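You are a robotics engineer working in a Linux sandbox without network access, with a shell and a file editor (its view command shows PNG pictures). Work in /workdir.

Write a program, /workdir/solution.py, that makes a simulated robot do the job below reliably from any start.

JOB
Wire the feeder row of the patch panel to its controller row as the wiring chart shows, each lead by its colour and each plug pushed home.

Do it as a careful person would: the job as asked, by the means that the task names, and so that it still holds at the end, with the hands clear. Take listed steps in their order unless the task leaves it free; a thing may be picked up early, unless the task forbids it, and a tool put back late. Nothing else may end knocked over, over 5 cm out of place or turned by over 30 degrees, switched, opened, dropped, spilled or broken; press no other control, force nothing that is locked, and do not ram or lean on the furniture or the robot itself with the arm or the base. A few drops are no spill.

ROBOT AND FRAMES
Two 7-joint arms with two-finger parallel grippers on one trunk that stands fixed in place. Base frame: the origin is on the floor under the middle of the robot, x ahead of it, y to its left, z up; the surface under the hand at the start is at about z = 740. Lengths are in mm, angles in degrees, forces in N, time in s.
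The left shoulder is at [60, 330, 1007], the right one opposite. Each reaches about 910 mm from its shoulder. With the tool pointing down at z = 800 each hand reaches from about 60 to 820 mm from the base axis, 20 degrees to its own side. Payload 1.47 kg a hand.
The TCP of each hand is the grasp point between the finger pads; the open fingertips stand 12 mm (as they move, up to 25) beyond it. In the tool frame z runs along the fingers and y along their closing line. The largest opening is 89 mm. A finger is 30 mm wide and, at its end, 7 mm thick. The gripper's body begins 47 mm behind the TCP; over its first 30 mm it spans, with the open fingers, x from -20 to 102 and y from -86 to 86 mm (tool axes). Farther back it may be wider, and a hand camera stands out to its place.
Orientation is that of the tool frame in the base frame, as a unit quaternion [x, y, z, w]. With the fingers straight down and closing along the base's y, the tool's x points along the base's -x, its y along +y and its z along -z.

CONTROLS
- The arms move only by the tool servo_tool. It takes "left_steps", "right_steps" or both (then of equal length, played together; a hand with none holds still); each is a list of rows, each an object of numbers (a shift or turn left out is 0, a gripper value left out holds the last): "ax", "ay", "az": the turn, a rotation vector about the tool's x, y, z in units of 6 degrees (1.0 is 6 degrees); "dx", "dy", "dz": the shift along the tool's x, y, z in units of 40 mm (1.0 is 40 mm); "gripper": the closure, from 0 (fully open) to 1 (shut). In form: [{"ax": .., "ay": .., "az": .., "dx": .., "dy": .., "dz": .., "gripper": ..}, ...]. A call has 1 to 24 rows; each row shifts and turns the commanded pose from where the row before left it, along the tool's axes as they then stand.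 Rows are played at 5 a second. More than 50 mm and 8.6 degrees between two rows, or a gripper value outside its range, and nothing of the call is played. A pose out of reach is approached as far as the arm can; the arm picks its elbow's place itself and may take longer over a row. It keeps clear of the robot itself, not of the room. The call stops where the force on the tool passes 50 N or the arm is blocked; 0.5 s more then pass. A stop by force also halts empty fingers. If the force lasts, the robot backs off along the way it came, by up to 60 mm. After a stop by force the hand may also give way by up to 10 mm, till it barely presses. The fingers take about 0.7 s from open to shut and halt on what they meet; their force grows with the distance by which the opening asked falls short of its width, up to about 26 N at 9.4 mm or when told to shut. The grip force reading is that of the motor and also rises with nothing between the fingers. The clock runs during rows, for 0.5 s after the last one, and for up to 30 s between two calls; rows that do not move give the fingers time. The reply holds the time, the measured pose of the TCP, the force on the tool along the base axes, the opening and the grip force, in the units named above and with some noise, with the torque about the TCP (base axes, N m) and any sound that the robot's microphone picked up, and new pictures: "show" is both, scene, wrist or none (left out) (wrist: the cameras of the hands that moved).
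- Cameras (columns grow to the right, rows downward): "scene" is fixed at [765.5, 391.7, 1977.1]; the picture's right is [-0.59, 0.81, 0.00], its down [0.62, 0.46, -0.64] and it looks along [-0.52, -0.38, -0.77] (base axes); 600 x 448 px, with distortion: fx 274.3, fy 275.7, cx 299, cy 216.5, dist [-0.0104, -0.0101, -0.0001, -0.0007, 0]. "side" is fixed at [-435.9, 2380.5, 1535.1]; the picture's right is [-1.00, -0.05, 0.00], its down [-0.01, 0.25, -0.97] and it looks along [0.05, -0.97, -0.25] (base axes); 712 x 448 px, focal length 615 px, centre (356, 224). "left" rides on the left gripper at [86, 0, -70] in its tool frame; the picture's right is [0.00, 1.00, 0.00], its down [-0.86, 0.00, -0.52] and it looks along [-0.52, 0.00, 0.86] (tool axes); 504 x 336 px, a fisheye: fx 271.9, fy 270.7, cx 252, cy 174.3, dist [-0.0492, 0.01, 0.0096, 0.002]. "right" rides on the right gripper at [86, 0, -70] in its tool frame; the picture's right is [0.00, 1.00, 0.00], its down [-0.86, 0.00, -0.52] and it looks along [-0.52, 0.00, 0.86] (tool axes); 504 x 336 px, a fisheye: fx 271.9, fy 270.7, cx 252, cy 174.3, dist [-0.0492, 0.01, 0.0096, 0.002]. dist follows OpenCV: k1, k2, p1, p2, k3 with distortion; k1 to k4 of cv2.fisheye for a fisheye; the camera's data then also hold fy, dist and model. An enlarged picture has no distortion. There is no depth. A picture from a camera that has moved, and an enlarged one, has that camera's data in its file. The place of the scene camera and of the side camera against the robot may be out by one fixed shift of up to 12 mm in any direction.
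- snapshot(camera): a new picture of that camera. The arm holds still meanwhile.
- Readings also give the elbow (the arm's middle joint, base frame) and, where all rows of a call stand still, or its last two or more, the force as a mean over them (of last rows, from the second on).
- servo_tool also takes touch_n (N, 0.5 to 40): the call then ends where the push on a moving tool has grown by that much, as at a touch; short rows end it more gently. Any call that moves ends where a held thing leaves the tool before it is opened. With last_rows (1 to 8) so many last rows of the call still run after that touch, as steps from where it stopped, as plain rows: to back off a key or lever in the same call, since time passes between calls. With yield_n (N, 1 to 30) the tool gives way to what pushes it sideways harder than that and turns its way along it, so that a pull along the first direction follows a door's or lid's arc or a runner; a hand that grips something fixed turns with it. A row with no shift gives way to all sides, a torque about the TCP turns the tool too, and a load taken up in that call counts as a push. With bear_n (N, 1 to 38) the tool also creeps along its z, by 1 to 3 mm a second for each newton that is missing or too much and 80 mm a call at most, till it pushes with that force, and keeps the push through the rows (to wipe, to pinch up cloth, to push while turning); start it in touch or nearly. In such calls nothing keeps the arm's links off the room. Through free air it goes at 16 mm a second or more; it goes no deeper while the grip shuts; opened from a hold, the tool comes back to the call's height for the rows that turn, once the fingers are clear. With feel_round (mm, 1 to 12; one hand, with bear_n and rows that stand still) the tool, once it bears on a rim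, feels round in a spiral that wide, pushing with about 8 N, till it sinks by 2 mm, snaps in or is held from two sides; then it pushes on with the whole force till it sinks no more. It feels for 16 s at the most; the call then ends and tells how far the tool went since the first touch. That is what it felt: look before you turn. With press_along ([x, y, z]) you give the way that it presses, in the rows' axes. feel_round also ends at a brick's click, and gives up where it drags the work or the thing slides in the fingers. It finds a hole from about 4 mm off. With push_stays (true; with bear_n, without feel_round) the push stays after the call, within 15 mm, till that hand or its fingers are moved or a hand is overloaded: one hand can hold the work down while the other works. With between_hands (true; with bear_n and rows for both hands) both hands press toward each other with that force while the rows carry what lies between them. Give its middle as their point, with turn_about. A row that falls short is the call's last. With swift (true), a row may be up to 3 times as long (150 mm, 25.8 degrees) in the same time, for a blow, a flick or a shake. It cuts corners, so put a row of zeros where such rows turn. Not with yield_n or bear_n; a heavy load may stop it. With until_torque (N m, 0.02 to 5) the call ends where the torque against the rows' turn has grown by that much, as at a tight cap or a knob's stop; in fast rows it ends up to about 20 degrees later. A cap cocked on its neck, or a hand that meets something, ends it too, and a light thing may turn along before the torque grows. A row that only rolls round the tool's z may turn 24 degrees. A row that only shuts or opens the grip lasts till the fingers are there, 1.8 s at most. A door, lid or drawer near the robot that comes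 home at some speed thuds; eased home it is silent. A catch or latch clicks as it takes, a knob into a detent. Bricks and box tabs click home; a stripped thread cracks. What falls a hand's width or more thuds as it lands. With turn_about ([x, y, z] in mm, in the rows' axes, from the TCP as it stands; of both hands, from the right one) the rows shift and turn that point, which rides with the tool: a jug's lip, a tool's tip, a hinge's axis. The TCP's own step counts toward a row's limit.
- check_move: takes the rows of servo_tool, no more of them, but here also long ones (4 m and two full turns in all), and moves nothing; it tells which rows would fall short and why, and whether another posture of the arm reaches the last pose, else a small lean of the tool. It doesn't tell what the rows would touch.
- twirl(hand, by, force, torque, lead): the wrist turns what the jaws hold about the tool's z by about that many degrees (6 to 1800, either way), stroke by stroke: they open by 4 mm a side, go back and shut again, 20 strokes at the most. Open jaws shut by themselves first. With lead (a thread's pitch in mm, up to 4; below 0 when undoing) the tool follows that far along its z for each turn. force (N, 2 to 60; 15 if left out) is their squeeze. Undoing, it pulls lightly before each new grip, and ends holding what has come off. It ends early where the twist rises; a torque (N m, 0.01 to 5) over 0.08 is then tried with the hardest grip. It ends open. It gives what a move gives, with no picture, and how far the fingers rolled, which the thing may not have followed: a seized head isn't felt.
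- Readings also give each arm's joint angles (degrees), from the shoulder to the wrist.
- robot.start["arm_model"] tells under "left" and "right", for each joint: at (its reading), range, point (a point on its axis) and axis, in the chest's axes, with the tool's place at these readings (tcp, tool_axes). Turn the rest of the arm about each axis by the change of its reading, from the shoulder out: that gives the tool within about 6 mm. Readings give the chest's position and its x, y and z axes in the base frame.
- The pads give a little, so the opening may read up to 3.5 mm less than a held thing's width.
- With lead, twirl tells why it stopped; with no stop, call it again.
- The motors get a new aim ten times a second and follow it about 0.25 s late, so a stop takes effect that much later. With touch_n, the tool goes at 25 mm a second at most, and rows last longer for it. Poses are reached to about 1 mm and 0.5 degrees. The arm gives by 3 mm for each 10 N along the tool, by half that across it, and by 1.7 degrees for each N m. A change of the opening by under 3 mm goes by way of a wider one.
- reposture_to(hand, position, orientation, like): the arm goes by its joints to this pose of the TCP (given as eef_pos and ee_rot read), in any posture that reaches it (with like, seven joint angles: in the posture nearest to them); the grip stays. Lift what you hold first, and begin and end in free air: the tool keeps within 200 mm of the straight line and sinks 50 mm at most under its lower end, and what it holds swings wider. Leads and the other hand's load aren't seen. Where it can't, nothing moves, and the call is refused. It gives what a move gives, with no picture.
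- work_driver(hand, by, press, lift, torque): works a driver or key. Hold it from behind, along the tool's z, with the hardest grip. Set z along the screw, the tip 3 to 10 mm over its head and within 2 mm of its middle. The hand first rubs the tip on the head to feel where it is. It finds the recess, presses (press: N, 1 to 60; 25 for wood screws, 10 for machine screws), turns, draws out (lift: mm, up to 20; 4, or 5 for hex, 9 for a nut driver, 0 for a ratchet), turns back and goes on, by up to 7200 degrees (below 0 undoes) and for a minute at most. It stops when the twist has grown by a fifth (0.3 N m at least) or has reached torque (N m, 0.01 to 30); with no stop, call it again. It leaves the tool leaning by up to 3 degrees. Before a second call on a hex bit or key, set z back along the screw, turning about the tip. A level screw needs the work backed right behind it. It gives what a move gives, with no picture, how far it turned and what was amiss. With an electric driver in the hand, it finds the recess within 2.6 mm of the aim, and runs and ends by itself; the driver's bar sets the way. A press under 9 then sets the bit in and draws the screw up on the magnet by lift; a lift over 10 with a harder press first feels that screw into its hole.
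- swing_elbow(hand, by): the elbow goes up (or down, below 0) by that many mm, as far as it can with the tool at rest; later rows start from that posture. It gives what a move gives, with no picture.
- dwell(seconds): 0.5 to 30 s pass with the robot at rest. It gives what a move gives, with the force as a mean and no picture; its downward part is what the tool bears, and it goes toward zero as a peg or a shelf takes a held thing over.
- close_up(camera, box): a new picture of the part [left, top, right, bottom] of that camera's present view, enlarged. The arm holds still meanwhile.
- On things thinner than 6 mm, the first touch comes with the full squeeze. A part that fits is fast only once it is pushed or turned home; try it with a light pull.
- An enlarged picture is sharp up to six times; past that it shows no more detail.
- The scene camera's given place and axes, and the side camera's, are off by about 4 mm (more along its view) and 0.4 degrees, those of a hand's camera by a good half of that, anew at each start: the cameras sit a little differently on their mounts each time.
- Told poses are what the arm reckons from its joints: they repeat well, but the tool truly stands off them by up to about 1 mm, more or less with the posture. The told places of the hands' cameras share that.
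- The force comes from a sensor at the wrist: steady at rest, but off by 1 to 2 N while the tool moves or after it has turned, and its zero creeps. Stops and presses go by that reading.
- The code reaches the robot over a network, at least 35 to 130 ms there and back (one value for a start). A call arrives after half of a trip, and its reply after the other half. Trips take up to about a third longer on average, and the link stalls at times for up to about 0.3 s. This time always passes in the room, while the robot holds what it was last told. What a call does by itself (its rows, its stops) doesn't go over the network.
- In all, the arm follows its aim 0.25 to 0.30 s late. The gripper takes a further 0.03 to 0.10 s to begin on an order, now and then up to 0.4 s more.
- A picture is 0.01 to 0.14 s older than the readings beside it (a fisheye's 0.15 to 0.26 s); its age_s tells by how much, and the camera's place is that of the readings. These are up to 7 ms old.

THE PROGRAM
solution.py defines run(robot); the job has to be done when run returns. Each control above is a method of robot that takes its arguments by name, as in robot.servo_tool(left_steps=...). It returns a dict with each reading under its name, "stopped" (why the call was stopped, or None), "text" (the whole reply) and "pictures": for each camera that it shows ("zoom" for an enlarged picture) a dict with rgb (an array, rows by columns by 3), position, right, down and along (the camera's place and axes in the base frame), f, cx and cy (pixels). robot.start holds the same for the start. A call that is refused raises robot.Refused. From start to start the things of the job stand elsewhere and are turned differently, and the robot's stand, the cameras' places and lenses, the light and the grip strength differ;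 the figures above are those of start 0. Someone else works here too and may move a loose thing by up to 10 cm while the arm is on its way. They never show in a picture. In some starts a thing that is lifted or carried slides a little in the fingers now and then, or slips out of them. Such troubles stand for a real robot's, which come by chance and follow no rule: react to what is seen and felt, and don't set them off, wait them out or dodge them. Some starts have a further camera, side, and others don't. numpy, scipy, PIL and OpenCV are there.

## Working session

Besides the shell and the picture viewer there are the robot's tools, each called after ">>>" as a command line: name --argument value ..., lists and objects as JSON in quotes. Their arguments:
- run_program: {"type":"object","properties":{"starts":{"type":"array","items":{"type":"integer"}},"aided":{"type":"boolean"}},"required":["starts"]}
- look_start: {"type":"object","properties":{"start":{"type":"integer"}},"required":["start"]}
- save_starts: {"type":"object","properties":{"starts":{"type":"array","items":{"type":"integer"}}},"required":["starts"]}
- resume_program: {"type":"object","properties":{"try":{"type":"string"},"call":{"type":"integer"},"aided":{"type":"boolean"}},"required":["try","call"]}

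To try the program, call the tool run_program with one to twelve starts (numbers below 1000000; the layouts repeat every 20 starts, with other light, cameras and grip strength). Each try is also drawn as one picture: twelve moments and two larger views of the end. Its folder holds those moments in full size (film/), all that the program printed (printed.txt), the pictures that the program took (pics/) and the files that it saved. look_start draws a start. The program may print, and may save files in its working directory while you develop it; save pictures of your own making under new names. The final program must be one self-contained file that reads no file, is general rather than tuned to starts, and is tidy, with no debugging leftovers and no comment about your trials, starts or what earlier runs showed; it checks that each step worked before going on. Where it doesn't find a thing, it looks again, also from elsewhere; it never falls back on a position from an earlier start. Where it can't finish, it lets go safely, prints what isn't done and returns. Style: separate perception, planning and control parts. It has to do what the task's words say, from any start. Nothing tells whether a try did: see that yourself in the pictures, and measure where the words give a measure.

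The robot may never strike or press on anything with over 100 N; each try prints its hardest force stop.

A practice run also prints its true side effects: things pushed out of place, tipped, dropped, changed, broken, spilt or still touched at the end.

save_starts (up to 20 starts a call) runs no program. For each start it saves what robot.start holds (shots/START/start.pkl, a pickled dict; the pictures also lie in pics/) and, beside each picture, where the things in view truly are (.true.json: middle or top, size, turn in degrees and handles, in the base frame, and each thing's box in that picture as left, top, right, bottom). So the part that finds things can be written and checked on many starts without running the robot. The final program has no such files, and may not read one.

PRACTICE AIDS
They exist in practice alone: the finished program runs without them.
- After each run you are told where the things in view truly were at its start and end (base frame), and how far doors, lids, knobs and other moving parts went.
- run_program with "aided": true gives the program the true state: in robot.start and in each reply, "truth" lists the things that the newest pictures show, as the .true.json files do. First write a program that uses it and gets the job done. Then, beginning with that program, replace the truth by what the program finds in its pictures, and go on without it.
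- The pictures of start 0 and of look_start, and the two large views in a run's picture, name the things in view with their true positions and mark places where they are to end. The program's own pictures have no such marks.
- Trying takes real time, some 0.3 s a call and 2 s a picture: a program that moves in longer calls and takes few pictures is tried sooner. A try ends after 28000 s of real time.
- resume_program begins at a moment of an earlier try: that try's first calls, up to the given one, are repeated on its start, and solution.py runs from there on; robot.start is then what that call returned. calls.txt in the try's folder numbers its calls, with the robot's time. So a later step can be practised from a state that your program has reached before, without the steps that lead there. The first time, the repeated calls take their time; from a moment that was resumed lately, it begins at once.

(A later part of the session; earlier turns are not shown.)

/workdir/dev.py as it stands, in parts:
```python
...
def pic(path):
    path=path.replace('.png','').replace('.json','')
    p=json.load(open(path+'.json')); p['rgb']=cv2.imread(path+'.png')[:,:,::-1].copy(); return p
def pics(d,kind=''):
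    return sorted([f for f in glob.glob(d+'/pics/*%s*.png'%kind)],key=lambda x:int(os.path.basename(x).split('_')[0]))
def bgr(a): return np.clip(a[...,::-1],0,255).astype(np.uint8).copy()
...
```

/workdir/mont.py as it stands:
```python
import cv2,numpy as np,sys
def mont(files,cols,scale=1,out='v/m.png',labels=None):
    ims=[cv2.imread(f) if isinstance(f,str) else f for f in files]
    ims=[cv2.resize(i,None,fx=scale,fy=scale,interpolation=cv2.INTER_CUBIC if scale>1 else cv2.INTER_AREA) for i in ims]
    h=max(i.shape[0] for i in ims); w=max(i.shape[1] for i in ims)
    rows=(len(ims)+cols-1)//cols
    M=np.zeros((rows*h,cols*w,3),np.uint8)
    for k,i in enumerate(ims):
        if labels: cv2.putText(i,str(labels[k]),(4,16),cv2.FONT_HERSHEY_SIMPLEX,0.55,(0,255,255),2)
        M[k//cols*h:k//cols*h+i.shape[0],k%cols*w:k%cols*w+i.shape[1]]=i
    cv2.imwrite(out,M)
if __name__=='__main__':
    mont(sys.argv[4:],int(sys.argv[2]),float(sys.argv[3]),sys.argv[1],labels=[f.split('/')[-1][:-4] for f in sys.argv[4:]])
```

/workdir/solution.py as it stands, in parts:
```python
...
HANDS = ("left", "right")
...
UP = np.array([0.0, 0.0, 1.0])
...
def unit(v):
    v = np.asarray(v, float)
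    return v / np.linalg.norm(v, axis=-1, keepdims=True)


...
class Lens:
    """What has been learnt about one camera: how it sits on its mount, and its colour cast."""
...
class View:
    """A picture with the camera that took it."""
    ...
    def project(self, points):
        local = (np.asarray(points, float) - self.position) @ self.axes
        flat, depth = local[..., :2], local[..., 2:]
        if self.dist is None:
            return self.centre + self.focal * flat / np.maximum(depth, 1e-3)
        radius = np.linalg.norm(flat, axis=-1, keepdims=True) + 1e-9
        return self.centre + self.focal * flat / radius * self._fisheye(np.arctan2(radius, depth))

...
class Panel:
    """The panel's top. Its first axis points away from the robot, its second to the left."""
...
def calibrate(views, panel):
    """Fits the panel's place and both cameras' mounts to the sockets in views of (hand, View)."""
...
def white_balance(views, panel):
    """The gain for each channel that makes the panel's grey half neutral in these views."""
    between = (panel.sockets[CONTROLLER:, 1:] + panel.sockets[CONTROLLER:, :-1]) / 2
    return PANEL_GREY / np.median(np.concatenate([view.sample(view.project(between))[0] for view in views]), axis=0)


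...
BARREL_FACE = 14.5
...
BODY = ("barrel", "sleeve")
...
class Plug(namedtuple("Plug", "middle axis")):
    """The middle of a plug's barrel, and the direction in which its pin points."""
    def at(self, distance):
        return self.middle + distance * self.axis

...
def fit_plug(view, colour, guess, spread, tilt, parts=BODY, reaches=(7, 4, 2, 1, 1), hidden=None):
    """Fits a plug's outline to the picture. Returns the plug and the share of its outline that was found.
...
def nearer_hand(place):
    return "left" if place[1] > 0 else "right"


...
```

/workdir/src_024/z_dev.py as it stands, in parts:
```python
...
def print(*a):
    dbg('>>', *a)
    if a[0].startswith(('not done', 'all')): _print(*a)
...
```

>>> run_program --starts '[402,407,410,412,413,417,418,419,405,408,409,403]'

```text
start 402: the program ran to its end; ended at 862 s after 586 calls; force stops 0; side effects: none; picture: runs/026_start402/film.png
truly, at the start (base frame, mm): red lead middle [550.0, -317.0, 743.0]; red plug middle [569.0, -404.0, 747.0], turned 180.0 degrees; red plug middle [529.0, -403.0, 747.0], turned 180.0 degrees; blue lead middle [486.0, 221.0, 745.0]; blue plug middle [421.0, 209.0, 747.0], turned 117.0 degrees; blue plug middle [403.0, 244.0, 747.0], turned 117.0 degrees; yellow lead middle [607.0, -228.0, 743.0]; yellow plug middle [658.0, -300.0, 747.0], turned -159.0 degrees; yellow plug middle [620.0, -315.0, 747.0], turned -159.0 degrees; green lead middle [514.0, 155.0, 743.0]; green plug middle [511.0, 243.0, 747.0], turned -11.0 degrees; green plug middle [550.0, 235.0, 747.0], turned -11.0 degrees; white lead middle [557.0, -50.0, 743.0]; white plug middle [620.0, -111.0, 747.0], turned -147.0 degrees; white plug middle [586.0, -133.0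, 747.0], turned -147.0 degrees; orange lead middle [484.0, -366.0, 743.0]
truly, at the end (base frame, mm): red lead middle [427.0, -17.0, 829.0]; red plug middle [392.0, 0.0, 791.0], turned -13.0 degrees; red plug middle [458.0, 45.0, 791.0], turned -120.0 degrees; blue lead middle [399.0, 18.0, 860.0]; blue plug middle [392.0, 45.0, 791.0], turned -13.0 degrees; blue plug middle [458.0, 0.0, 791.0], turned -128.0 degrees; yellow lead middle [438.0, -122.0, 825.0]; yellow plug middle [392.0, -135.0, 791.0], turned -12.0 degrees; yellow plug middle [458.0, -45.0, 791.0], turned -115.0 degrees; green lead middle [401.0, -87.0, 862.0]; green plug middle [392.0, -45.0, 791.0], turned 2.0 degrees; green plug middle [458.0, -90.0, 791.0], turned -104.0 degrees; white lead middle [451.0, -210.0, 814.0]; white plug middle [392.0, -225.0, 791.0], turned -10.0 degrees; white plug middle [458.0, -135.0, 791.0], turned -121.0 degrees; orange lead middle [401.0, -164.0, 844.0]
all leads are plugged home

start 407: the program ran to its end; ended at 890 s after 582 calls; force stops 0; side effects: none; picture: runs/026_start407/film.png
truly, at the start (base frame, mm): red lead middle [606.0, -168.0, 743.0]; red plug middle [608.0, -259.0, 747.0], turned 149.0 degrees; red plug middle [574.0, -238.0, 747.0], turned 149.0 degrees; blue lead middle [470.0, 305.0, 743.0]; blue plug middle [390.0, 329.0, 747.0], turned 57.0 degrees; blue plug middle [403.0, 367.0, 747.0], turned 59.0 degrees; yellow lead middle [632.0, -50.0, 743.0]; yellow plug middle [665.0, -132.0, 747.0], turned -171.0 degrees; yellow plug middle [626.0, -138.0, 747.0], turned -171.0 degrees; green lead middle [588.0, 124.0, 743.0]; green plug middle [554.0, 206.0, 747.0], turned 10.0 degrees; green plug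 middle [594.0, 212.0, 747.0], turned 10.0 degrees; white lead middle [614.0, 119.0, 743.0]; white plug middle [610.0, 31.0, 747.0], turned 165.0 degrees; white plug middle [571.0, 42.0, 747.0], turned 165.0 degrees; orange lead middle [533.0, -170.0, 743.0]
truly, at the end (base frame, mm): red lead middle [399.0, 181.0, 863.0]; red plug middle [458.0, 195.0, 791.0], turned -51.0 degrees; red plug middle [392.0, 150.0, 791.0], turned -167.0 degrees; blue lead middle [428.0, 212.0, 824.0]; blue plug middle [458.0, 150.0, 791.0], turned -64.0 degrees; blue plug middle [392.0, 195.0, 791.0], turned -163.0 degrees; yellow lead middle [395.0, 78.0, 855.0]; yellow plug middle [458.0, 105.0, 791.0], turned -74.0 degrees; yellow plug middle [392.0, 15.0, 791.0], turned -177.0 degrees; green lead middle [428.0, 123.0, 830.0]; green plug middle [458.0, 60.0, 791.0], turned -66.0 degrees; green plug middle [392.0, 105.0, 791.0], turned -165.0 degrees; white lead middle [396.0, -5.0, 845.0]; white plug middle [458.0, 15.0, 791.0], turned -71.0 degrees; white plug middle [392.0, -75.0, 791.0], turned -165.0 degrees; orange lead middle [412.0, 22.0, 828.0]
white lead: a move was stopped: stopped in row 11 (left hand): the held thing left the tool; the commanded pose is now the measured one
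all leads are plugged home

start 410: the program ran to its end; ended at 930 s after 611 calls; force stops 0; side effects: none; picture: runs/026_start410/film.png
truly, at the start (base frame, mm): red lead middle [529.0, -102.0, 743.0]; red plug middle [575.0, -174.0, 747.0], turned -154.0 degrees; red plug middle [540.0, -191.0, 747.0], turned -154.0 degrees; blue lead middle [493.0, 339.0, 743.0]; blue plug middle [412.0, 307.0, 747.0], turned 99.0 degrees; blue plug middle [406.0, 347.0, 747.0], turned 99.0 degrees; yellow lead middle [649.0, -180.0, 743.0]; yellow plug middle [705.0, -248.0, 747.0], turned -154.0 degrees; yellow plug middle [669.0, -266.0, 747.0], turned -154.0 degrees; green lead middle [529.0, 206.0, 743.0]; green plug middle [543.0, 295.0, 747.0], turned -30.0 degrees; green plug middle [577.0, 275.0, 747.0], turned -30.0 degrees; white lead middle [546.0, 50.0, 743.0]; white plug middle [586.0, -29.0, 747.0], turned -166.0 degrees; white plug middle [547.0, -38.0, 747.0], turned -166.0 degrees; orange lead middle [470.0, -274.0, 743.0]
truly, at the end (base frame, mm): red lead middle [404.0, 147.0, 861.0]; red plug middle [458.0, 145.0, 791.0], turned -87.0 degrees; red plug middle [392.0, 100.0, 791.0], turned 169.0 degrees; blue lead middle [435.0, 163.0, 826.0]; blue plug middle [458.0, 100.0, 791.0], turned -131.0 degrees; blue plug middle [392.0, 145.0, 791.0], turned -167.0 degrees; yellow lead middle [398.0, 25.0, 859.0]; yellow plug middle [458.0, 55.0, 791.0], turned -73.0 degrees; yellow plug middle [392.0, -35.0, 791.0], turned 178.0 degrees; green lead middle [425.0, 71.0, 825.0]; green plug middle [458.0, 10.0, 791.0], turned -51.0 degrees; green plug middle [392.0, 55.0, 791.0], turned -150.0 degrees; white lead middle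 [396.0, -62.0, 855.0]; white plug middle [458.0, -35.0, 791.0], turned -72.0 degrees; white plug middle [392.0, -125.0, 791.0], turned 169.0 degrees; orange lead middle [412.0, -27.0, 831.0]
blue lead: a move was stopped: stopped in row 5 (left hand): the held thing left the tool; the commanded pose is now the measured one
green lead: something lies in the fingers' way
all leads are plugged home

start 412: the program ran to its end; ended at 928 s after 581 calls; force stops 0; side effects: none; picture: runs/026_start412/film.png
truly, at the start (base frame, mm): red lead middle [472.0, -219.0, 743.0]; red plug middle [491.0, -305.0, 747.0], turned 179.0 degrees; red plug middle [451.0, -305.0, 747.0], turned 180.0 degrees; blue lead middle [397.0, 199.0, 743.0]; blue plug middle [309.0, 187.0, 747.0], turned 80.0 degrees; blue plug middle [316.0, 226.0, 747.0], turned 80.0 degrees; yellow lead middle [589.0, -184.0, 743.0]; yellow plug middle [581.0, -273.0, 747.0], turned 158.0 degrees; yellow plug middle [544.0, -257.0, 747.0], turned 158.0 degrees; green lead middle [498.0, 102.0, 743.0]; green plug middle [439.0, 167.0, 747.0], turned 29.0 degrees; green plug middle [474.0, 187.0, 747.0], turned 29.0 degrees; white lead middle [438.0, 3.0, 743.0]; white plug middle [475.0, -78.0, 747.0], turned -168.0 degrees; white plug middle [436.0, -86.0, 747.0], turned -168.0 degrees; orange lead middle [366.0, -256.0, 743.0]
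truly, at the end (base frame, mm): red lead middle [327.0, 32.0, 835.0]; red plug middle [292.0, 50.0, 791.0], turned -16.0 degrees; red plug middle [358.0, 95.0, 791.0], turned -114.0 degrees; blue lead middle [304.0, 53.0, 864.0]; blue plug middle [292.0, 95.0, 791.0], turned 2.0 degrees; blue plug middle [358.0, 50.0, 791.0], turned -93.0 degrees; yellow lead middle [339.0, -72.0, 826.0]; yellow plug middle [292.0, -85.0, 791.0], turned -9.0 degrees; yellow plug middle [358.0, 5.0, 791.0], turned -113.0 degrees; green lead middle [301.0, -36.0, 863.0]; green plug middle [292.0, 5.0, 791.0], turned -1.0 degrees; green plug middle [358.0, -40.0, 791.0], turned -105.0 degrees; white lead middle [347.0, -162.0, 821.0]; white plug middle [292.0, -175.0, 791.0], turned -10.0 degrees; white plug middle [358.0, -85.0, 791.0], turned -119.0 degrees; orange lead middle [297.0, -110.0, 847.0]
all leads are plugged home

start 413: the program ran to its end; ended at 923 s after 572 calls; force stops 0; side effects: none; picture: runs/026_start413/film.png
truly, at the start (base frame, mm): red lead middle [471.0, -207.0, 743.0]; red plug middle [511.0, -275.0, 747.0], turned -147.0 degrees; red plug middle [478.0, -297.0, 747.0], turned -147.0 degrees; blue lead middle [387.0, 162.0, 743.0]; blue plug middle [304.0, 191.0, 747.0], turned 58.0 degrees; blue plug middle [325.0, 225.0, 747.0], turned 58.0 degrees; yellow lead middle [627.0, -266.0, 743.0]; yellow plug middle [644.0, -353.0, 747.0], turned 178.0 degrees; yellow plug middle [604.0, -351.0, 747.0], turned 178.0 degrees; green lead middle [533.0, 44.0, 744.0]; green plug middle [491.0, 121.0, 747.0], turned 16.0 degrees; green plug middle [530.0, 132.0, 747.0], turned 14.0 degrees; white lead middle [556.0, 42.0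, 745.0]; white plug middle [526.0, -40.0, 747.0], turned 152.0 degrees; white plug middle [495.0, -22.0, 747.0], turned 148.0 degrees; orange lead middle [407.0, -314.0, 743.0]
truly, at the end (base frame, mm): red lead middle [370.0, -13.0, 838.0]; red plug middle [342.0, 0.0, 791.0], turned -56.0 degrees; red plug middle [408.0, 45.0, 791.0], turned -155.0 degrees; blue lead middle [352.0, 6.0, 864.0]; blue plug middle [342.0, 45.0, 791.0], turned 0.0 degrees; blue plug middle [408.0, 0.0, 791.0], turned -107.0 degrees; yellow lead middle [387.0, -123.0, 825.0]; yellow plug middle [342.0, -135.0, 791.0], turned -15.0 degrees; yellow plug middle [408.0, -45.0, 791.0], turned -119.0 degrees; green lead middle [351.0, -87.0, 863.0]; green plug middle [342.0, -45.0, 791.0], turned 2.0 degrees; green plug middle [408.0, -90.0, 791.0], turned -106.0 degrees; white lead middle [402.0, -209.0, 814.0]; white plug middle [342.0, -225.0, 792.0], turned -8.0 degrees; white plug middle [408.0, -135.0, 792.0], turned -126.0 degrees; orange lead middle [346.0, -160.0, 846.0]
all leads are plugged home

start 417: the program ran to its end; ended at 853 s after 585 calls; force stops 0; side effects: none; picture: runs/026_start417/film.png
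truly, at the start (base frame, mm): red lead middle [499.0, -146.0, 743.0]; red plug middle [489.0, -234.0, 747.0], turned 161.0 degrees; red plug middle [451.0, -221.0, 747.0], turned 161.0 degrees; blue lead middle [356.0, 272.0, 743.0]; blue plug middle [267.0, 276.0, 747.0], turned 68.0 degrees; blue plug middle [282.0, 313.0, 747.0], turned 68.0 degrees; yellow lead middle [535.0, -44.0, 743.0]; yellow plug middle [551.0, -131.0, 747.0], turned 177.0 degrees; yellow plug middle [511.0, -129.0, 747.0], turned 177.0 degrees; green lead middle [472.0, 176.0, 745.0]; green plug middle [445.0, 261.0, 747.0], turned 5.0 degrees; green plug middle [483.0, 263.0, 747.0], turned 6.0 degrees; white lead middle [513.0, 171.0, 744.0]; white plug middle [512.0, 84.0, 747.0], turned 162.0 degrees; white plug middle [472.0, 92.0, 747.0], turned 168.0 degrees; orange lead middle [373.0, -278.0, 743.0]
truly, at the end (base frame, mm): red lead middle [303.0, 191.0, 864.0]; red plug middle [358.0, 195.0, 791.0], turned -76.0 degrees; red plug middle [292.0, 150.0, 791.0], turned -180.0 degrees; blue lead middle [325.0, 210.0, 834.0]; blue plug middle [358.0, 150.0, 791.0], turned -61.0 degrees; blue plug middle [292.0, 195.0, 791.0], turned -150.0 degrees; yellow lead middle [297.0, 76.0, 857.0]; yellow plug middle [358.0, 105.0, 791.0], turned -71.0 degrees; yellow plug middle [292.0, 15.0, 791.0], turned 180.0 degrees; green lead middle [328.0, 122.0, 825.0]; green plug middle [358.0, 60.0, 791.0], turned -49.0 degrees; green plug middle [292.0, 105.0, 791.0], turned -168.0 degrees; white lead middle [322.0, -19.0, 817.0]; white plug middle [358.0, 15.0, 791.0], turned 66.0 degrees; white plug middle [292.0, -75.0, 791.0], turned 80.0 degrees; orange lead middle [313.0, 22.0,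 829.0]
all leads are plugged home

start 418: the program ran to its end; ended at 888 s after 565 calls; force stops 0; side effects: none; picture: runs/026_start418/film.png
truly, at the start (base frame, mm): red lead middle [554.0, -57.0, 743.0]; red plug middle [547.0, -145.0, 747.0], turned 163.0 degrees; red plug middle [509.0, -133.0, 747.0], turned 163.0 degrees; blue lead middle [435.0, 303.0, 743.0]; blue plug middle [349.0, 287.0, 747.0], turned 88.0 degrees; blue plug middle [351.0, 327.0, 747.0], turned 88.0 degrees; yellow lead middle [607.0, -189.0, 743.0]; yellow plug middle [606.0, -277.0, 747.0], turned 166.0 degrees; yellow plug middle [568.0, -268.0, 747.0], turned 166.0 degrees; green lead middle [523.0, 152.0, 743.0]; green plug middle [467.0, 221.0, 747.0], turned 26.0 degrees; green plug middle [503.0, 238.0, 747.0], turned 26.0 degrees; white lead middle [598.0, 141.0, 743.0]; white plug middle [570.0, 57.0, 747.0], turned 148.0 degrees; white plug middle [535.0, 78.0, 747.0], turned 148.0 degrees; orange lead middle [391.0, -335.0, 743.0]
truly, at the end (base frame, mm): red lead middle [353.0, 139.0, 865.0]; red plug middle [408.0, 145.0, 791.0], turned -74.0 degrees; red plug middle [342.0, 100.0, 791.0], turned -177.0 degrees; blue lead middle [377.0, 162.0, 829.0]; blue plug middle [408.0, 100.0, 791.0], turned -56.0 degrees; blue plug middle [342.0, 145.0, 791.0], turned -167.0 degrees; yellow lead middle [346.0, 26.0, 857.0]; yellow plug middle [408.0, 55.0, 791.0], turned -76.0 degrees; yellow plug middle [342.0, -35.0, 791.0], turned -173.0 degrees; green lead middle [378.0, 73.0, 830.0]; green plug middle [408.0, 10.0, 791.0], turned -66.0 degrees; green plug middle [342.0, 55.0, 791.0], turned -166.0 degrees; white lead middle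 [347.0, -54.0, 848.0]; white plug middle [408.0, -35.0, 791.0], turned -62.0 degrees; white plug middle [342.0, -125.0, 791.0], turned -166.0 degrees; orange lead middle [383.0, -13.0, 849.0]
all leads are plugged home

start 419: the program ran to its end; ended at 848 s after 574 calls; force stops 0; side effects: none; picture: runs/026_start419/film.png
truly, at the start (base frame, mm): red lead middle [448.0, -237.0, 743.0]; red plug middle [486.0, -316.0, 747.0], turned -167.0 degrees; red plug middle [447.0, -325.0, 747.0], turned -167.0 degrees; blue lead middle [343.0, 124.0, 743.0]; blue plug middle [254.0, 135.0, 747.0], turned 60.0 degrees; blue plug middle [274.0, 169.0, 747.0], turned 60.0 degrees; yellow lead middle [578.0, -259.0, 743.0]; yellow plug middle [570.0, -347.0, 747.0], turned 161.0 degrees; yellow plug middle [532.0, -334.0, 747.0], turned 161.0 degrees; green lead middle [460.0, 78.0, 743.0]; green plug middle [446.0, 166.0, 747.0], turned -4.0 degrees; green plug middle [486.0, 163.0, 747.0], turned -4.0 degrees; white lead middle [512.0, -70.0, 744.0]; white plug middle [528.0, -157.0, 747.0], turned 178.0 degrees; white plug middle [488.0, -155.0, 747.0], turned 178.0 degrees; orange lead middle [408.0, -403.0, 743.0]
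truly, at the end (base frame, mm): red lead middle [327.0, -18.0, 833.0]; red plug middle [292.0, 0.0, 791.0], turned -17.0 degrees; red plug middle [358.0, 45.0, 791.0], turned -106.0 degrees; blue lead middle [307.0, -2.0, 861.0]; blue plug middle [292.0, 45.0, 791.0], turned 11.0 degrees; blue plug middle [358.0, 0.0, 791.0], turned -85.0 degrees; yellow lead middle [338.0, -121.0, 826.0]; yellow plug middle [292.0, -135.0, 791.0], turned -14.0 degrees; yellow plug middle [358.0, -45.0, 791.0], turned -118.0 degrees; green lead middle [302.0, -86.0, 863.0]; green plug middle [292.0, -45.0, 791.0], turned -1.0 degrees; green plug middle [358.0, -90.0, 791.0], turned -107.0 degrees; white lead middle [352.0, -209.0, 815.0]; white plug middle [292.0, -225.0, 792.0], turned -10.0 degrees; white plug middle [358.0, -135.0, 791.0], turned -122.0 degrees; orange lead middle [294.0, -161.0, 835.0]
all leads are plugged home

start 405: the program ran to its end; ended at 922 s after 621 calls; force stops 0; side effects: none; picture: runs/026_start405/film.png
truly, at the start (base frame, mm): red lead middle [452.0, 6.0, 743.0]; red plug middle [468.0, -81.0, 747.0], turned 177.0 degrees; red plug middle [428.0, -79.0, 747.0], turned 177.0 degrees; blue lead middle [393.0, 336.0, 743.0]; blue plug middle [309.0, 361.0, 747.0], turned 61.0 degrees; blue plug middle [329.0, 396.0, 747.0], turned 61.0 degrees; yellow lead middle [486.0, -88.0, 743.0]; yellow plug middle [504.0, -165.0, 747.0], turned -163.0 degrees; yellow plug middle [466.0, -176.0, 747.0], turned -163.0 degrees; green lead middle [504.0, 220.0, 743.0]; green plug middle [453.0, 292.0, 747.0], turned 23.0 degrees; green plug middle [490.0, 307.0, 747.0], turned 23.0 degrees; white lead middle [430.0,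 220.0, 743.0]; white plug middle [484.0, 154.0, 747.0], turned -146.0 degrees; white plug middle [450.0, 132.0, 747.0], turned -146.0 degrees; orange lead middle [427.0, -127.0, 751.0]
truly, at the end (base frame, mm): red lead middle [302.0, 242.0, 864.0]; red plug middle [358.0, 245.0, 791.0], turned -73.0 degrees; red plug middle [292.0, 200.0, 791.0], turned 175.0 degrees; blue lead middle [328.0, 262.0, 824.0]; blue plug middle [358.0, 200.0, 791.0], turned -52.0 degrees; blue plug middle [292.0, 245.0, 791.0], turned -168.0 degrees; yellow lead middle [298.0, 130.0, 842.0]; yellow plug middle [358.0, 155.0, 791.0], turned -67.0 degrees; yellow plug middle [292.0, 65.0, 791.0], turned 123.0 degrees; green lead middle [327.0, 172.0, 824.0]; green plug middle [358.0, 110.0, 791.0], turned -58.0 degrees; green plug middle [292.0, 155.0, 791.0], turned -168.0 degrees; white lead middle [299.0, 48.0, 848.0]; white plug middle [358.0, 65.0, 791.0], turned -71.0 degrees; white plug middle [292.0, -25.0, 791.0], turned -170.0 degrees; orange lead middle [319.0, 55.0, 809.0]
orange lead: the left fingers closed to 0 mm, not on a plug
yellow lead: the left fingers closed to 0 mm, not on a plug
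all leads are plugged home

start 408: the program ran to its end; ended at 899 s after 620 calls; force stops 0; side effects: none; picture: runs/026_start408/film.png
truly, at the start (base frame, mm): red lead middle [413.0, -124.0, 745.0]; red plug middle [482.0, -179.0, 747.0], turned -141.0 degrees; red plug middle [451.0, -204.0, 747.0], turned -142.0 degrees; blue lead middle [479.0, 352.0, 743.0]; blue plug middle [395.0, 327.0, 747.0], turned 94.0 degrees; blue plug middle [392.0, 367.0, 747.0], turned 94.0 degrees; yellow lead middle [459.0, 22.0, 743.0]; yellow plug middle [470.0, -65.0, 747.0], turned 174.0 degrees; yellow plug middle [430.0, -61.0, 747.0], turned 174.0 degrees; green lead middle [489.0, 233.0, 753.0]; green plug middle [464.0, 294.0, 747.0], turned -4.0 degrees; green plug middle [503.0, 291.0, 747.0], turned -4.0 degrees; white lead middle [500.0, 260.0, 745.0]; white plug middle [536.0, 180.0, 747.0], turned -169.0 degrees; white plug middle [496.0, 172.0, 747.0], turned -170.0 degrees; orange lead middle [379.0, -176.0, 746.0]
truly, at the end (base frame, mm): red lead middle [303.0, 239.0, 866.0]; red plug middle [358.0, 245.0, 791.0], turned -83.0 degrees; red plug middle [292.0, 200.0, 791.0], turned -169.0 degrees; blue lead middle [328.0, 262.0, 826.0]; blue plug middle [358.0, 200.0, 791.0], turned -65.0 degrees; blue plug middle [292.0, 245.0, 791.0], turned -165.0 degrees; yellow lead middle [298.0, 124.0, 860.0]; yellow plug middle [358.0, 155.0, 791.0], turned -74.0 degrees; yellow plug middle [292.0, 65.0, 791.0], turned -177.0 degrees; green lead middle [319.0, 161.0, 822.0]; green plug middle [358.0, 110.0, 791.0], turned -17.0 degrees; green plug middle [292.0, 155.0, 791.0], turned 113.0 degrees; white lead middle [302.0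, 41.0, 847.0]; white plug middle [358.0, 65.0, 791.0], turned 82.0 degrees; white plug middle [292.0, -25.0, 791.0], turned 11.0 degrees; orange lead middle [303.0, 69.0, 831.0]
green lead: the right fingers closed to 0 mm, not on a plug
all leads are plugged home

start 409: the program ran to its end; ended at 952 s after 608 calls; force stops 0; side effects: none; picture: runs/026_start409/film.png
truly, at the start (base frame, mm): red lead middle [495.0, -182.0, 743.0]; red plug middle [479.0, -269.0, 747.0], turned 160.0 degrees; red plug middle [443.0, -253.0, 747.0], turned 153.0 degrees; blue lead middle [332.0, 322.0, 743.0]; blue plug middle [254.0, 283.0, 747.0], turned 104.0 degrees; blue plug middle [244.0, 321.0, 747.0], turned 104.0 degrees; yellow lead middle [603.0, -64.0, 743.0]; yellow plug middle [599.0, -152.0, 747.0], turned 164.0 degrees; yellow plug middle [560.0, -140.0, 747.0], turned 164.0 degrees; green lead middle [453.0, 130.0, 746.0]; green plug middle [446.0, 186.0, 747.0], turned 32.0 degrees; green plug middle [480.0, 207.0, 747.0], turned 32.0 degrees; white lead middle [519.0, 171.0, 744.0]; white plug middle [491.0, 88.0, 747.0], turned 150.0 degrees; white plug middle [457.0, 108.0, 747.0], turned 150.0 degrees; orange lead middle [424.0, -183.0, 743.0]
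truly, at the end (base frame, mm): red lead middle [302.0, 190.0, 865.0]; red plug middle [358.0, 196.0, 791.0], turned -76.0 degrees; red plug middle [292.0, 150.0, 791.0], turned -174.0 degrees; blue lead middle [329.0, 212.0, 826.0]; blue plug middle [358.0, 150.0, 791.0], turned -72.0 degrees; blue plug middle [292.0, 195.0, 791.0], turned -158.0 degrees; yellow lead middle [296.0, 76.0, 857.0]; yellow plug middle [358.0, 105.0, 791.0], turned -73.0 degrees; yellow plug middle [292.0, 15.0, 791.0], turned -174.0 degrees; green lead middle [350.0, 106.0, 811.0]; green plug middle [358.0, 60.0, 791.0], turned -83.0 degrees; green plug middle [292.0, 105.0, 791.0], turned 172.0 degrees; white lead middle [296.0, -5.0, 847.0]; white plug middle [358.0, 15.0, 791.0], turned -58.0 degrees; white plug middle [292.0, -75.0, 791.0], turned -167.0 degrees; orange lead middle [311.0, 22.0, 830.0]
all leads are plugged home

start 403: the program ran to its end; ended at 869 s after 570 calls; force stops 0; side effects: none; picture: runs/026_start403/film.png
truly, at the start (base frame, mm): red lead middle [480.0, -67.0, 743.0]; red plug middle [521.0, -144.0, 747.0], turned -163.0 degrees; red plug middle [482.0, -156.0, 747.0], turned -163.0 degrees; blue lead middle [470.0, 356.0, 743.0]; blue plug middle [382.0, 356.0, 747.0], turned 77.0 degrees; blue plug middle [391.0, 395.0, 747.0], turned 77.0 degrees; yellow lead middle [451.0, -202.0, 743.0]; yellow plug middle [519.0, -258.0, 747.0], turned -143.0 degrees; yellow plug middle [487.0, -283.0, 747.0], turned -144.0 degrees; green lead middle [540.0, 132.0, 743.0]; green plug middle [518.0, 218.0, 747.0], turned 1.0 degrees; green plug middle [558.0, 218.0, 747.0], turned 1.0 degrees; white lead middle [489.0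, 105.0, 743.0]; white plug middle [536.0, 30.0, 747.0], turned -161.0 degrees; white plug middle [498.0, 17.0, 747.0], turned -161.0 degrees; orange lead middle [396.0, -210.0, 745.0]
truly, at the end (base frame, mm): red lead middle [352.0, 192.0, 863.0]; red plug middle [408.0, 195.0, 791.0], turned -78.0 degrees; red plug middle [342.0, 150.0, 791.0], turned 177.0 degrees; blue lead middle [378.0, 212.0, 825.0]; blue plug middle [408.0, 150.0, 791.0], turned -63.0 degrees; blue plug middle [342.0, 195.0, 791.0], turned -166.0 degrees; yellow lead middle [345.0, 78.0, 854.0]; yellow plug middle [408.0, 105.0, 791.0], turned -74.0 degrees; yellow plug middle [342.0, 15.0, 791.0], turned -178.0 degrees; green lead middle [378.0, 122.0, 830.0]; green plug middle [408.0, 60.0, 791.0], turned -61.0 degrees; green plug middle [342.0, 105.0, 791.0], turned -166.0 degrees; white lead middle [346.0, -5.0, 846.0]; white plug middle [408.0, 15.0, 791.0], turned -59.0 degrees; white plug middle [342.0, -75.0, 791.0], turned -168.0 degrees; orange lead middle [350.0, 11.0, 823.0]
all leads are plugged home
```

```bash
cd /workdir && cat > t_end.py <<'P'
from dev import *
run=sys.argv[1]
C={0:(325,110),1:(475,-90),2:(425,-90),3:(375,60),4:(425,10),5:(325,110),6:(425,10),7:(425,60),8:(325,110),9:(325,60),10:(425,10),11:(425,10),12:(325,-40),13:(375,-90),14:(375,10),15:(475,60),16:(375,-40),17:(325,60),18:(375,10),19:(325,-90)}
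W={'blue':(0,1),'red':(1,0),'green':(2,3),'orange':(3,5),'yellow':(4,2),'purple':(5,6),'white':(6,4)}
ims=[];lab=[]
for d in sorted(glob.glob(f'runs/{run}_*')):
    s=int(d.split('start')[1]); f=[x for x in pics(d) if '/000_' not in x]
    guess=Panel((*C[s%20],780),0); L={h:Lens() for h in HANDS}
    views=[(x.split('_')[-1][:-4],x) for x in f[1:9]]
    panel,m=calibrate([(h,View(pic(x))) for h,x in views],guess)
    for h in HANDS:
        L[h].mount=m[h]; L[h].gain=white_balance([View(pic(x),L[h]) for o,x in views if o==h],panel)
    order=sorted(((c,r) for c in W for r in (0,1)),key=lambda p:(panel.sockets[p[1],W[p[0]][p[1]]][1],p[1]))
    got={}
    for x in f[-22:]:
        if 'zoom' not in x: continue
        p=pic(x)
        for c,r in order:
            S=panel.sockets[r,W[c][r]]; v=View(p,L[nearer_hand(S)])
            if abs(np.linalg.norm(v.position-S)-285)<12 and np.linalg.norm(v.project(S+15*UP)-v.size/2)<40: got.setdefault((c,r),[]).append((v,S))
    out=[]
    for c in W:
        for r in (0,1):
            v,S=got[c,r][-1]; side=unit(np.cross(S-v.position,UP))
            pl,sup=max((fit_plug(v,c,Plug(S+(BARREL_FACE+g)*UP,-UP),[1.5*side,3*UP],[0.01*side],BODY,(3,2,1,0.8)) for g in (0,2,4)),key=lambda t:t[1])
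            out.append(f'{c[0]}{r}:{pl.at(BARREL_FACE)[2]-S[2]:+.1f}({sup:.1f})'+'*'*(len(got[c,r])-1))
    print(s,' '.join(out))
    for k in (('orange',0),('orange',1),('purple',0),('purple',1),('green',1)):
        v,S=got[k][-1]; u=v.project(S+8*UP).astype(int)
        ims.append(cv2.getRectSubPix(bgr(v.rgb),(180,220),(float(u[0]),float(u[1])))); lab.append(f'{s} {k[0][:3]} {"fc"[k[1]]}')
mont(ims,10,1.0,'v/a.png',lab)
P
python3 t_end.py 026; cmp solution.py runs/026_start403/solution.py && echo same
```

```text
402 b0:+0.1(1.0) b1:+1.0(1.0) r0:+0.1(1.0) r1:+0.3(1.0) g0:+0.1(0.7) g1:+0.5(0.9) o0:+0.4(0.6) o1:+0.2(0.8) y0:+0.3(1.0) y1:+0.5(1.0) p0:+0.1(0.8) p1:-0.6(1.0) w0:+6.7(0.8)*** w1:+0.3(0.7)
403 b0:+1.0(0.7) b1:+0.4(1.0) r0:+0.0(1.0) r1:+0.2(1.0) g0:+0.7(0.9)* g1:-0.2(1.0) o0:-0.4(1.0) o1:+0.0(1.0) y0:+0.1(0.6)* y1:+0.2(1.0) p0:+0.6(0.8) p1:+0.1(1.0) w0:-0.1(0.7) w1:-0.3(0.9)
405 b0:+0.4(0.7) b1:+0.2(0.9) r0:+0.8(1.0) r1:+0.3(1.0) g0:+0.8(0.6) g1:+0.6(1.0) o0:+0.8(1.0) o1:+1.7(1.0) y0:+1.4(0.9) y1:+0.7(1.0) p0:+1.0(0.5) p1:+1.4(1.0) w0:+1.2(0.8) w1:+0.8(0.8)
407 b0:-0.1(1.0) b1:+0.5(1.0) r0:+0.7(1.0) r1:-0.2(1.0) g0:+0.2(0.9)* g1:+0.0(1.0) o0:+0.2(1.0) o1:+0.0(1.0) y0:+0.8(0.6) y1:-0.0(1.0) p0:-0.1(0.9) p1:-0.1(1.0) w0:-0.2(0.7) w1:+0.1(0.8)
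408 b0:-0.0(1.0)* b1:+0.6(1.0) r0:+0.6(1.0) r1:+0.0(1.0) g0:+0.4(0.8) g1:+0.2(0.9) o0:+0.5(1.0) o1:+0.6(0.9) y0:-0.0(0.7)* y1:+0.1(1.0) p0:+0.4(0.8) p1:+1.1(0.9) w0:+1.5(0.8) w1:+0.1(0.6)
409 b0:+2.0(0.6) b1:+1.4(0.9) r0:+1.6(1.0) r1:+2.0(0.9) g0:+1.1(1.0)* g1:+1.3(1.0) o0:+1.9(1.0) o1:+1.4(1.0) y0:+1.5(0.8) y1:+1.6(1.0) p0:+1.5(0.8) p1:+1.6(1.0) w0:+1.2(0.7) w1:+0.8(0.9)
410 b0:+0.9(0.8) b1:+1.2(1.0) r0:+1.2(1.0) r1:+0.8(1.0) g0:+0.6(1.0)* g1:+0.8(1.0) o0:+0.6(1.0) o1:+0.3(1.0) y0:-0.1(1.0)* y1:+0.8(1.0) p0:+0.5(0.8) p1:+0.4(1.0) w0:-0.1(0.7) w1:+0.6(0.9)
412 b0:+0.2(1.0) b1:+0.1(1.0) r0:+0.6(0.7) r1:+0.7(0.8) g0:+0.2(1.0) g1:+0.9(1.0) o0:+0.5(1.0)* o1:+0.2(1.0) y0:+0.9(1.0) y1:+0.9(0.9) p0:+0.4(0.6) p1:+0.2(1.0)* w0:+0.8(0.5) w1:+0.9(0.5)
413 b0:+0.8(1.0) b1:+0.8(0.9) r0:+0.2(0.6) r1:+1.1(1.0) g0:+0.9(0.8)* g1:+0.5(0.9) o0:+1.3(1.0)* o1:-0.2(0.8) y0:+0.2(1.0) y1:+0.8(1.0) p0:+0.5(0.6) p1:-1.2(1.0) w0:+1.0(0.5) w1:+1.0(0.7)
417 b0:+1.1(1.0)* b1:+0.7(1.0) r0:+0.7(1.0) r1:+0.6(1.0) g0:+0.7(0.9)* g1:+0.8(1.0) o0:+0.3(1.0) o1:-0.1(1.0) y0:+0.4(0.8) y1:+0.8(0.9) p0:+1.1(0.7) p1:-0.3(1.0) w0:-0.4(0.6) w1:+0.2(0.8)
418 b0:+0.8(1.0)* b1:+0.9(1.0) r0:+0.4(1.0) r1:+0.4(1.0) g0:+1.1(0.8) g1:+1.1(1.0) o0:-0.1(0.8) o1:+0.7(1.0) y0:+0.4(0.6) y1:+0.7(1.0) p0:+0.3(0.8) p1:+0.8(1.0) w0:+0.9(0.7) w1:-0.5(0.9)
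419 b0:+1.1(1.0) b1:+0.7(1.0) r0:+0.8(1.0) r1:+1.6(0.9) g0:+0.3(1.0) g1:+0.1(0.9) o0:+0.7(0.7) o1:+0.4(0.8) y0:+0.4(1.0) y1:+0.7(1.0) p0:+0.0(0.7) p1:-0.1(1.0) w0:+0.8(0.5)* w1:+0.7(0.8)
same
```

View /workdir/v/a.png

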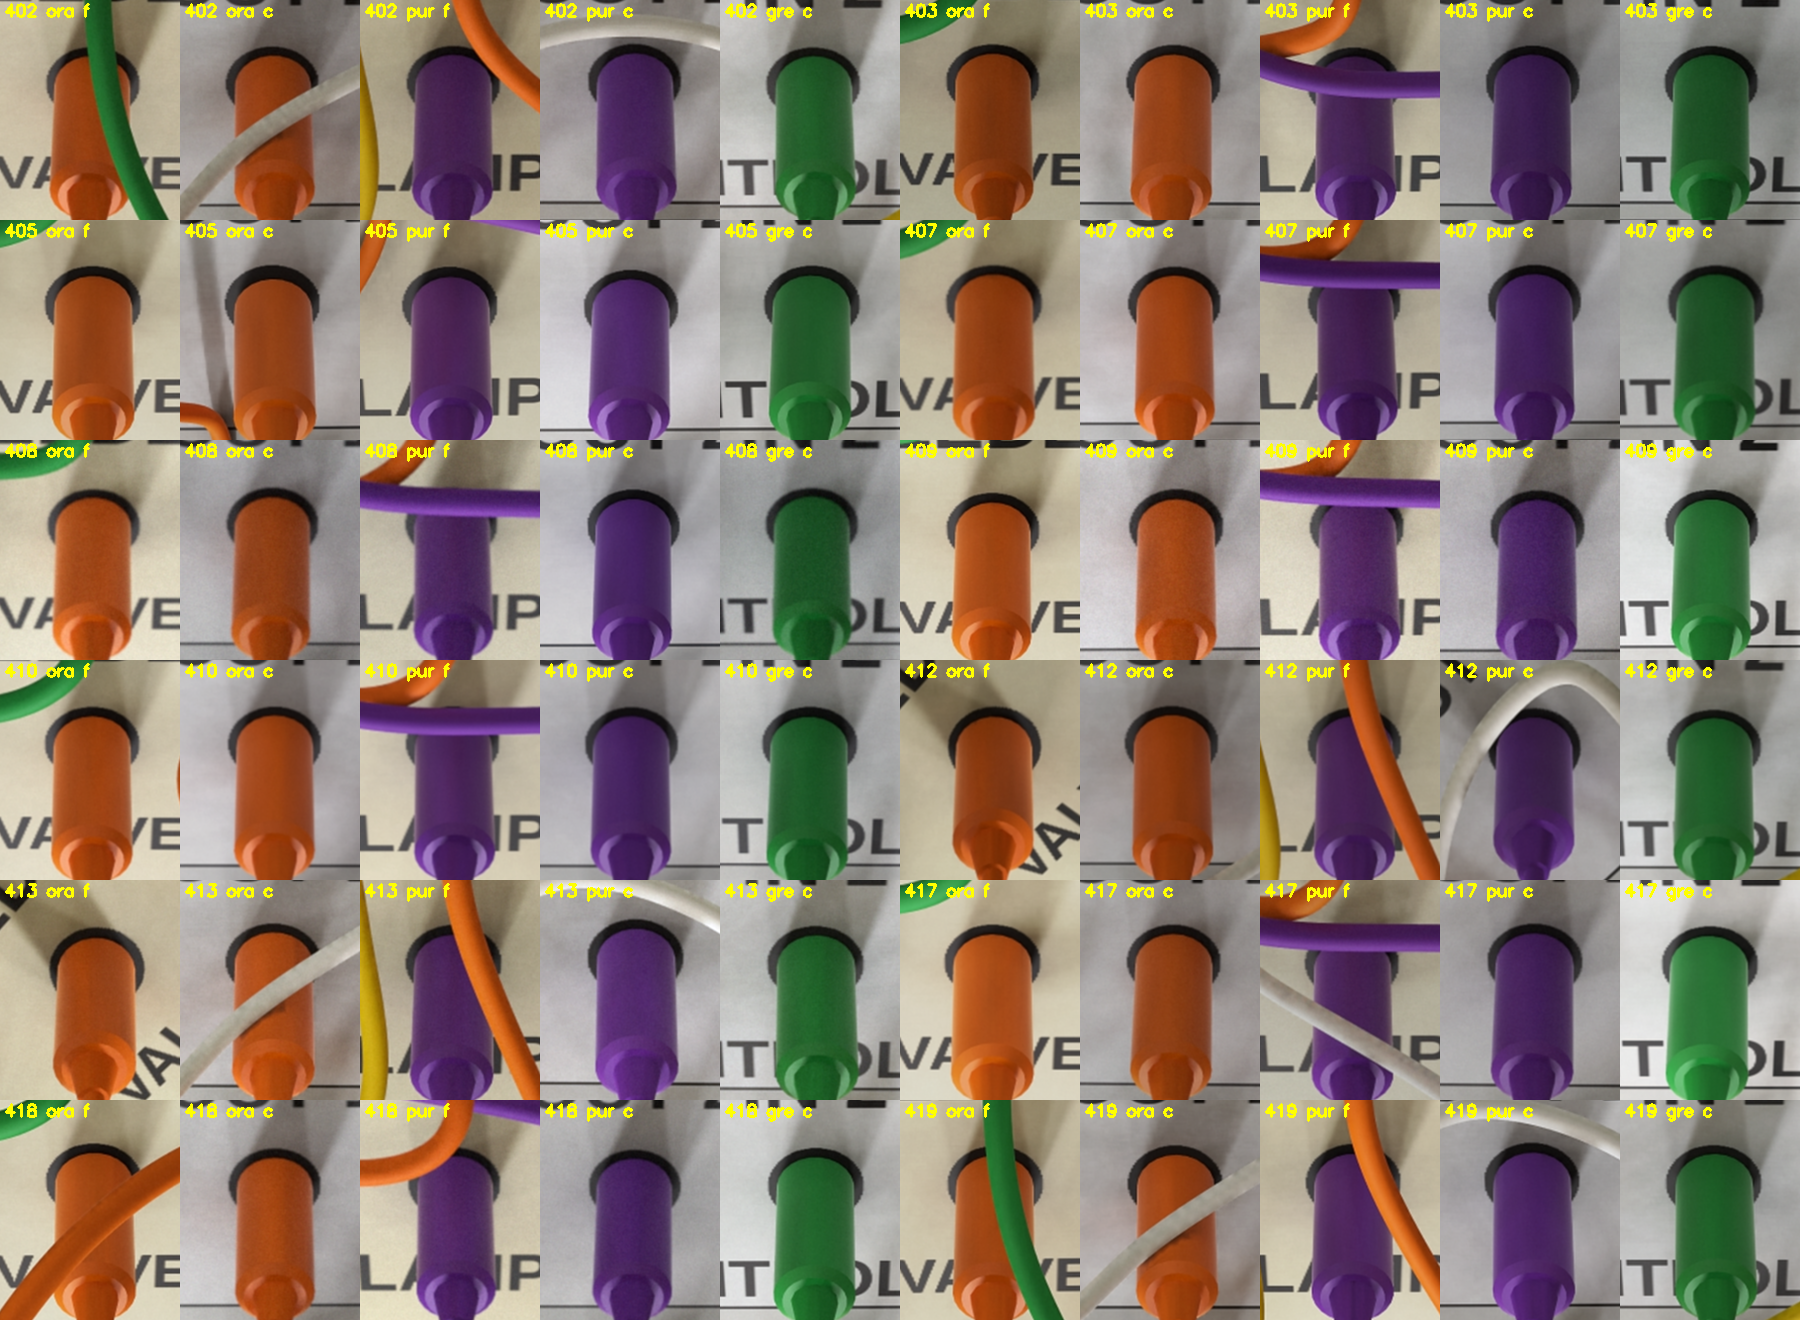

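```bash
cd /workdir && python3 - <<'P'
from dev import *
f=[x for x in pics('runs/026_start402') if 'zoom' in x][-17:-12]
g=[x for x in pics('runs/025_start15') if 'zoom' in x]
t=[l.split() for l in open('runs/025_start15/dev.txt') if l.startswith('final')]
k=sorted([i for i,l in enumerate(t) if l[1]=='white'],key=lambda i:-float(t[i][2]))[:3]; print([t[i] for i in k])
mont([cv2.imread(x) for x in f+[g[i] for i in k]],4,0.7,'v/a.png',[os.path.basename(x) for x in f]+['empty %s'%t[i][2] for i in k])
P
grep -n "#" solution.py | grep -v -- "-----" | cut -c1-140; grep -n -i "open(\|import \|truth\|print(" solution.py
```

```text
[['final', 'white', '0.46'], ['final', 'white', '0.31'], ['final', 'white', '0.26']]
18:# The panel.
28:# The hands.
97:# Perception: cameras
207:# Perception: the panel
326:# Perception: colours
330:# Hue, the farthest it may be off, and the least saturation, with the panel's grey taken as neutral.
361:# Perception: plugs
364:# Profiles of a plug's parts: distance from the barrel's middle towards the pin, and radius.
661:# Perception: the chart
729:# Planning
732:# A plug goes in upright between fingers that lean, so that its cable passes the gripper's body.
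801:        # At the feeder row the camera stands low over the next sockets, so those have to be empty still.
820:    # Lying leads
867:    # The station
903:    # The panel
970:# Control
986:    # Readings
1024:    # Motion
1101:# The job
1107:SEATING_PUSH = 12.0  # N
1108:MOST_PUSH = 23.0  # N; beyond it a plug slides in the fingers
1109:STIFFNESS = 2.8  # N for each mm that the arm gives
1309:    # Freeing the sockets
1344:    # From the table to both hands
1450:    # From both hands into the sockets
5:from collections import namedtuple
7:import cv2
8:import numpy as np
9:from scipy import ndimage
10:from scipy.optimize import least_squares
11:from scipy.spatial.transform import Rotation
1232:                print(f"{self.colour} lead: {trouble}")
1599:    print("not done: " + ", ".join(undone) if undone else "all leads are plugged home")
```

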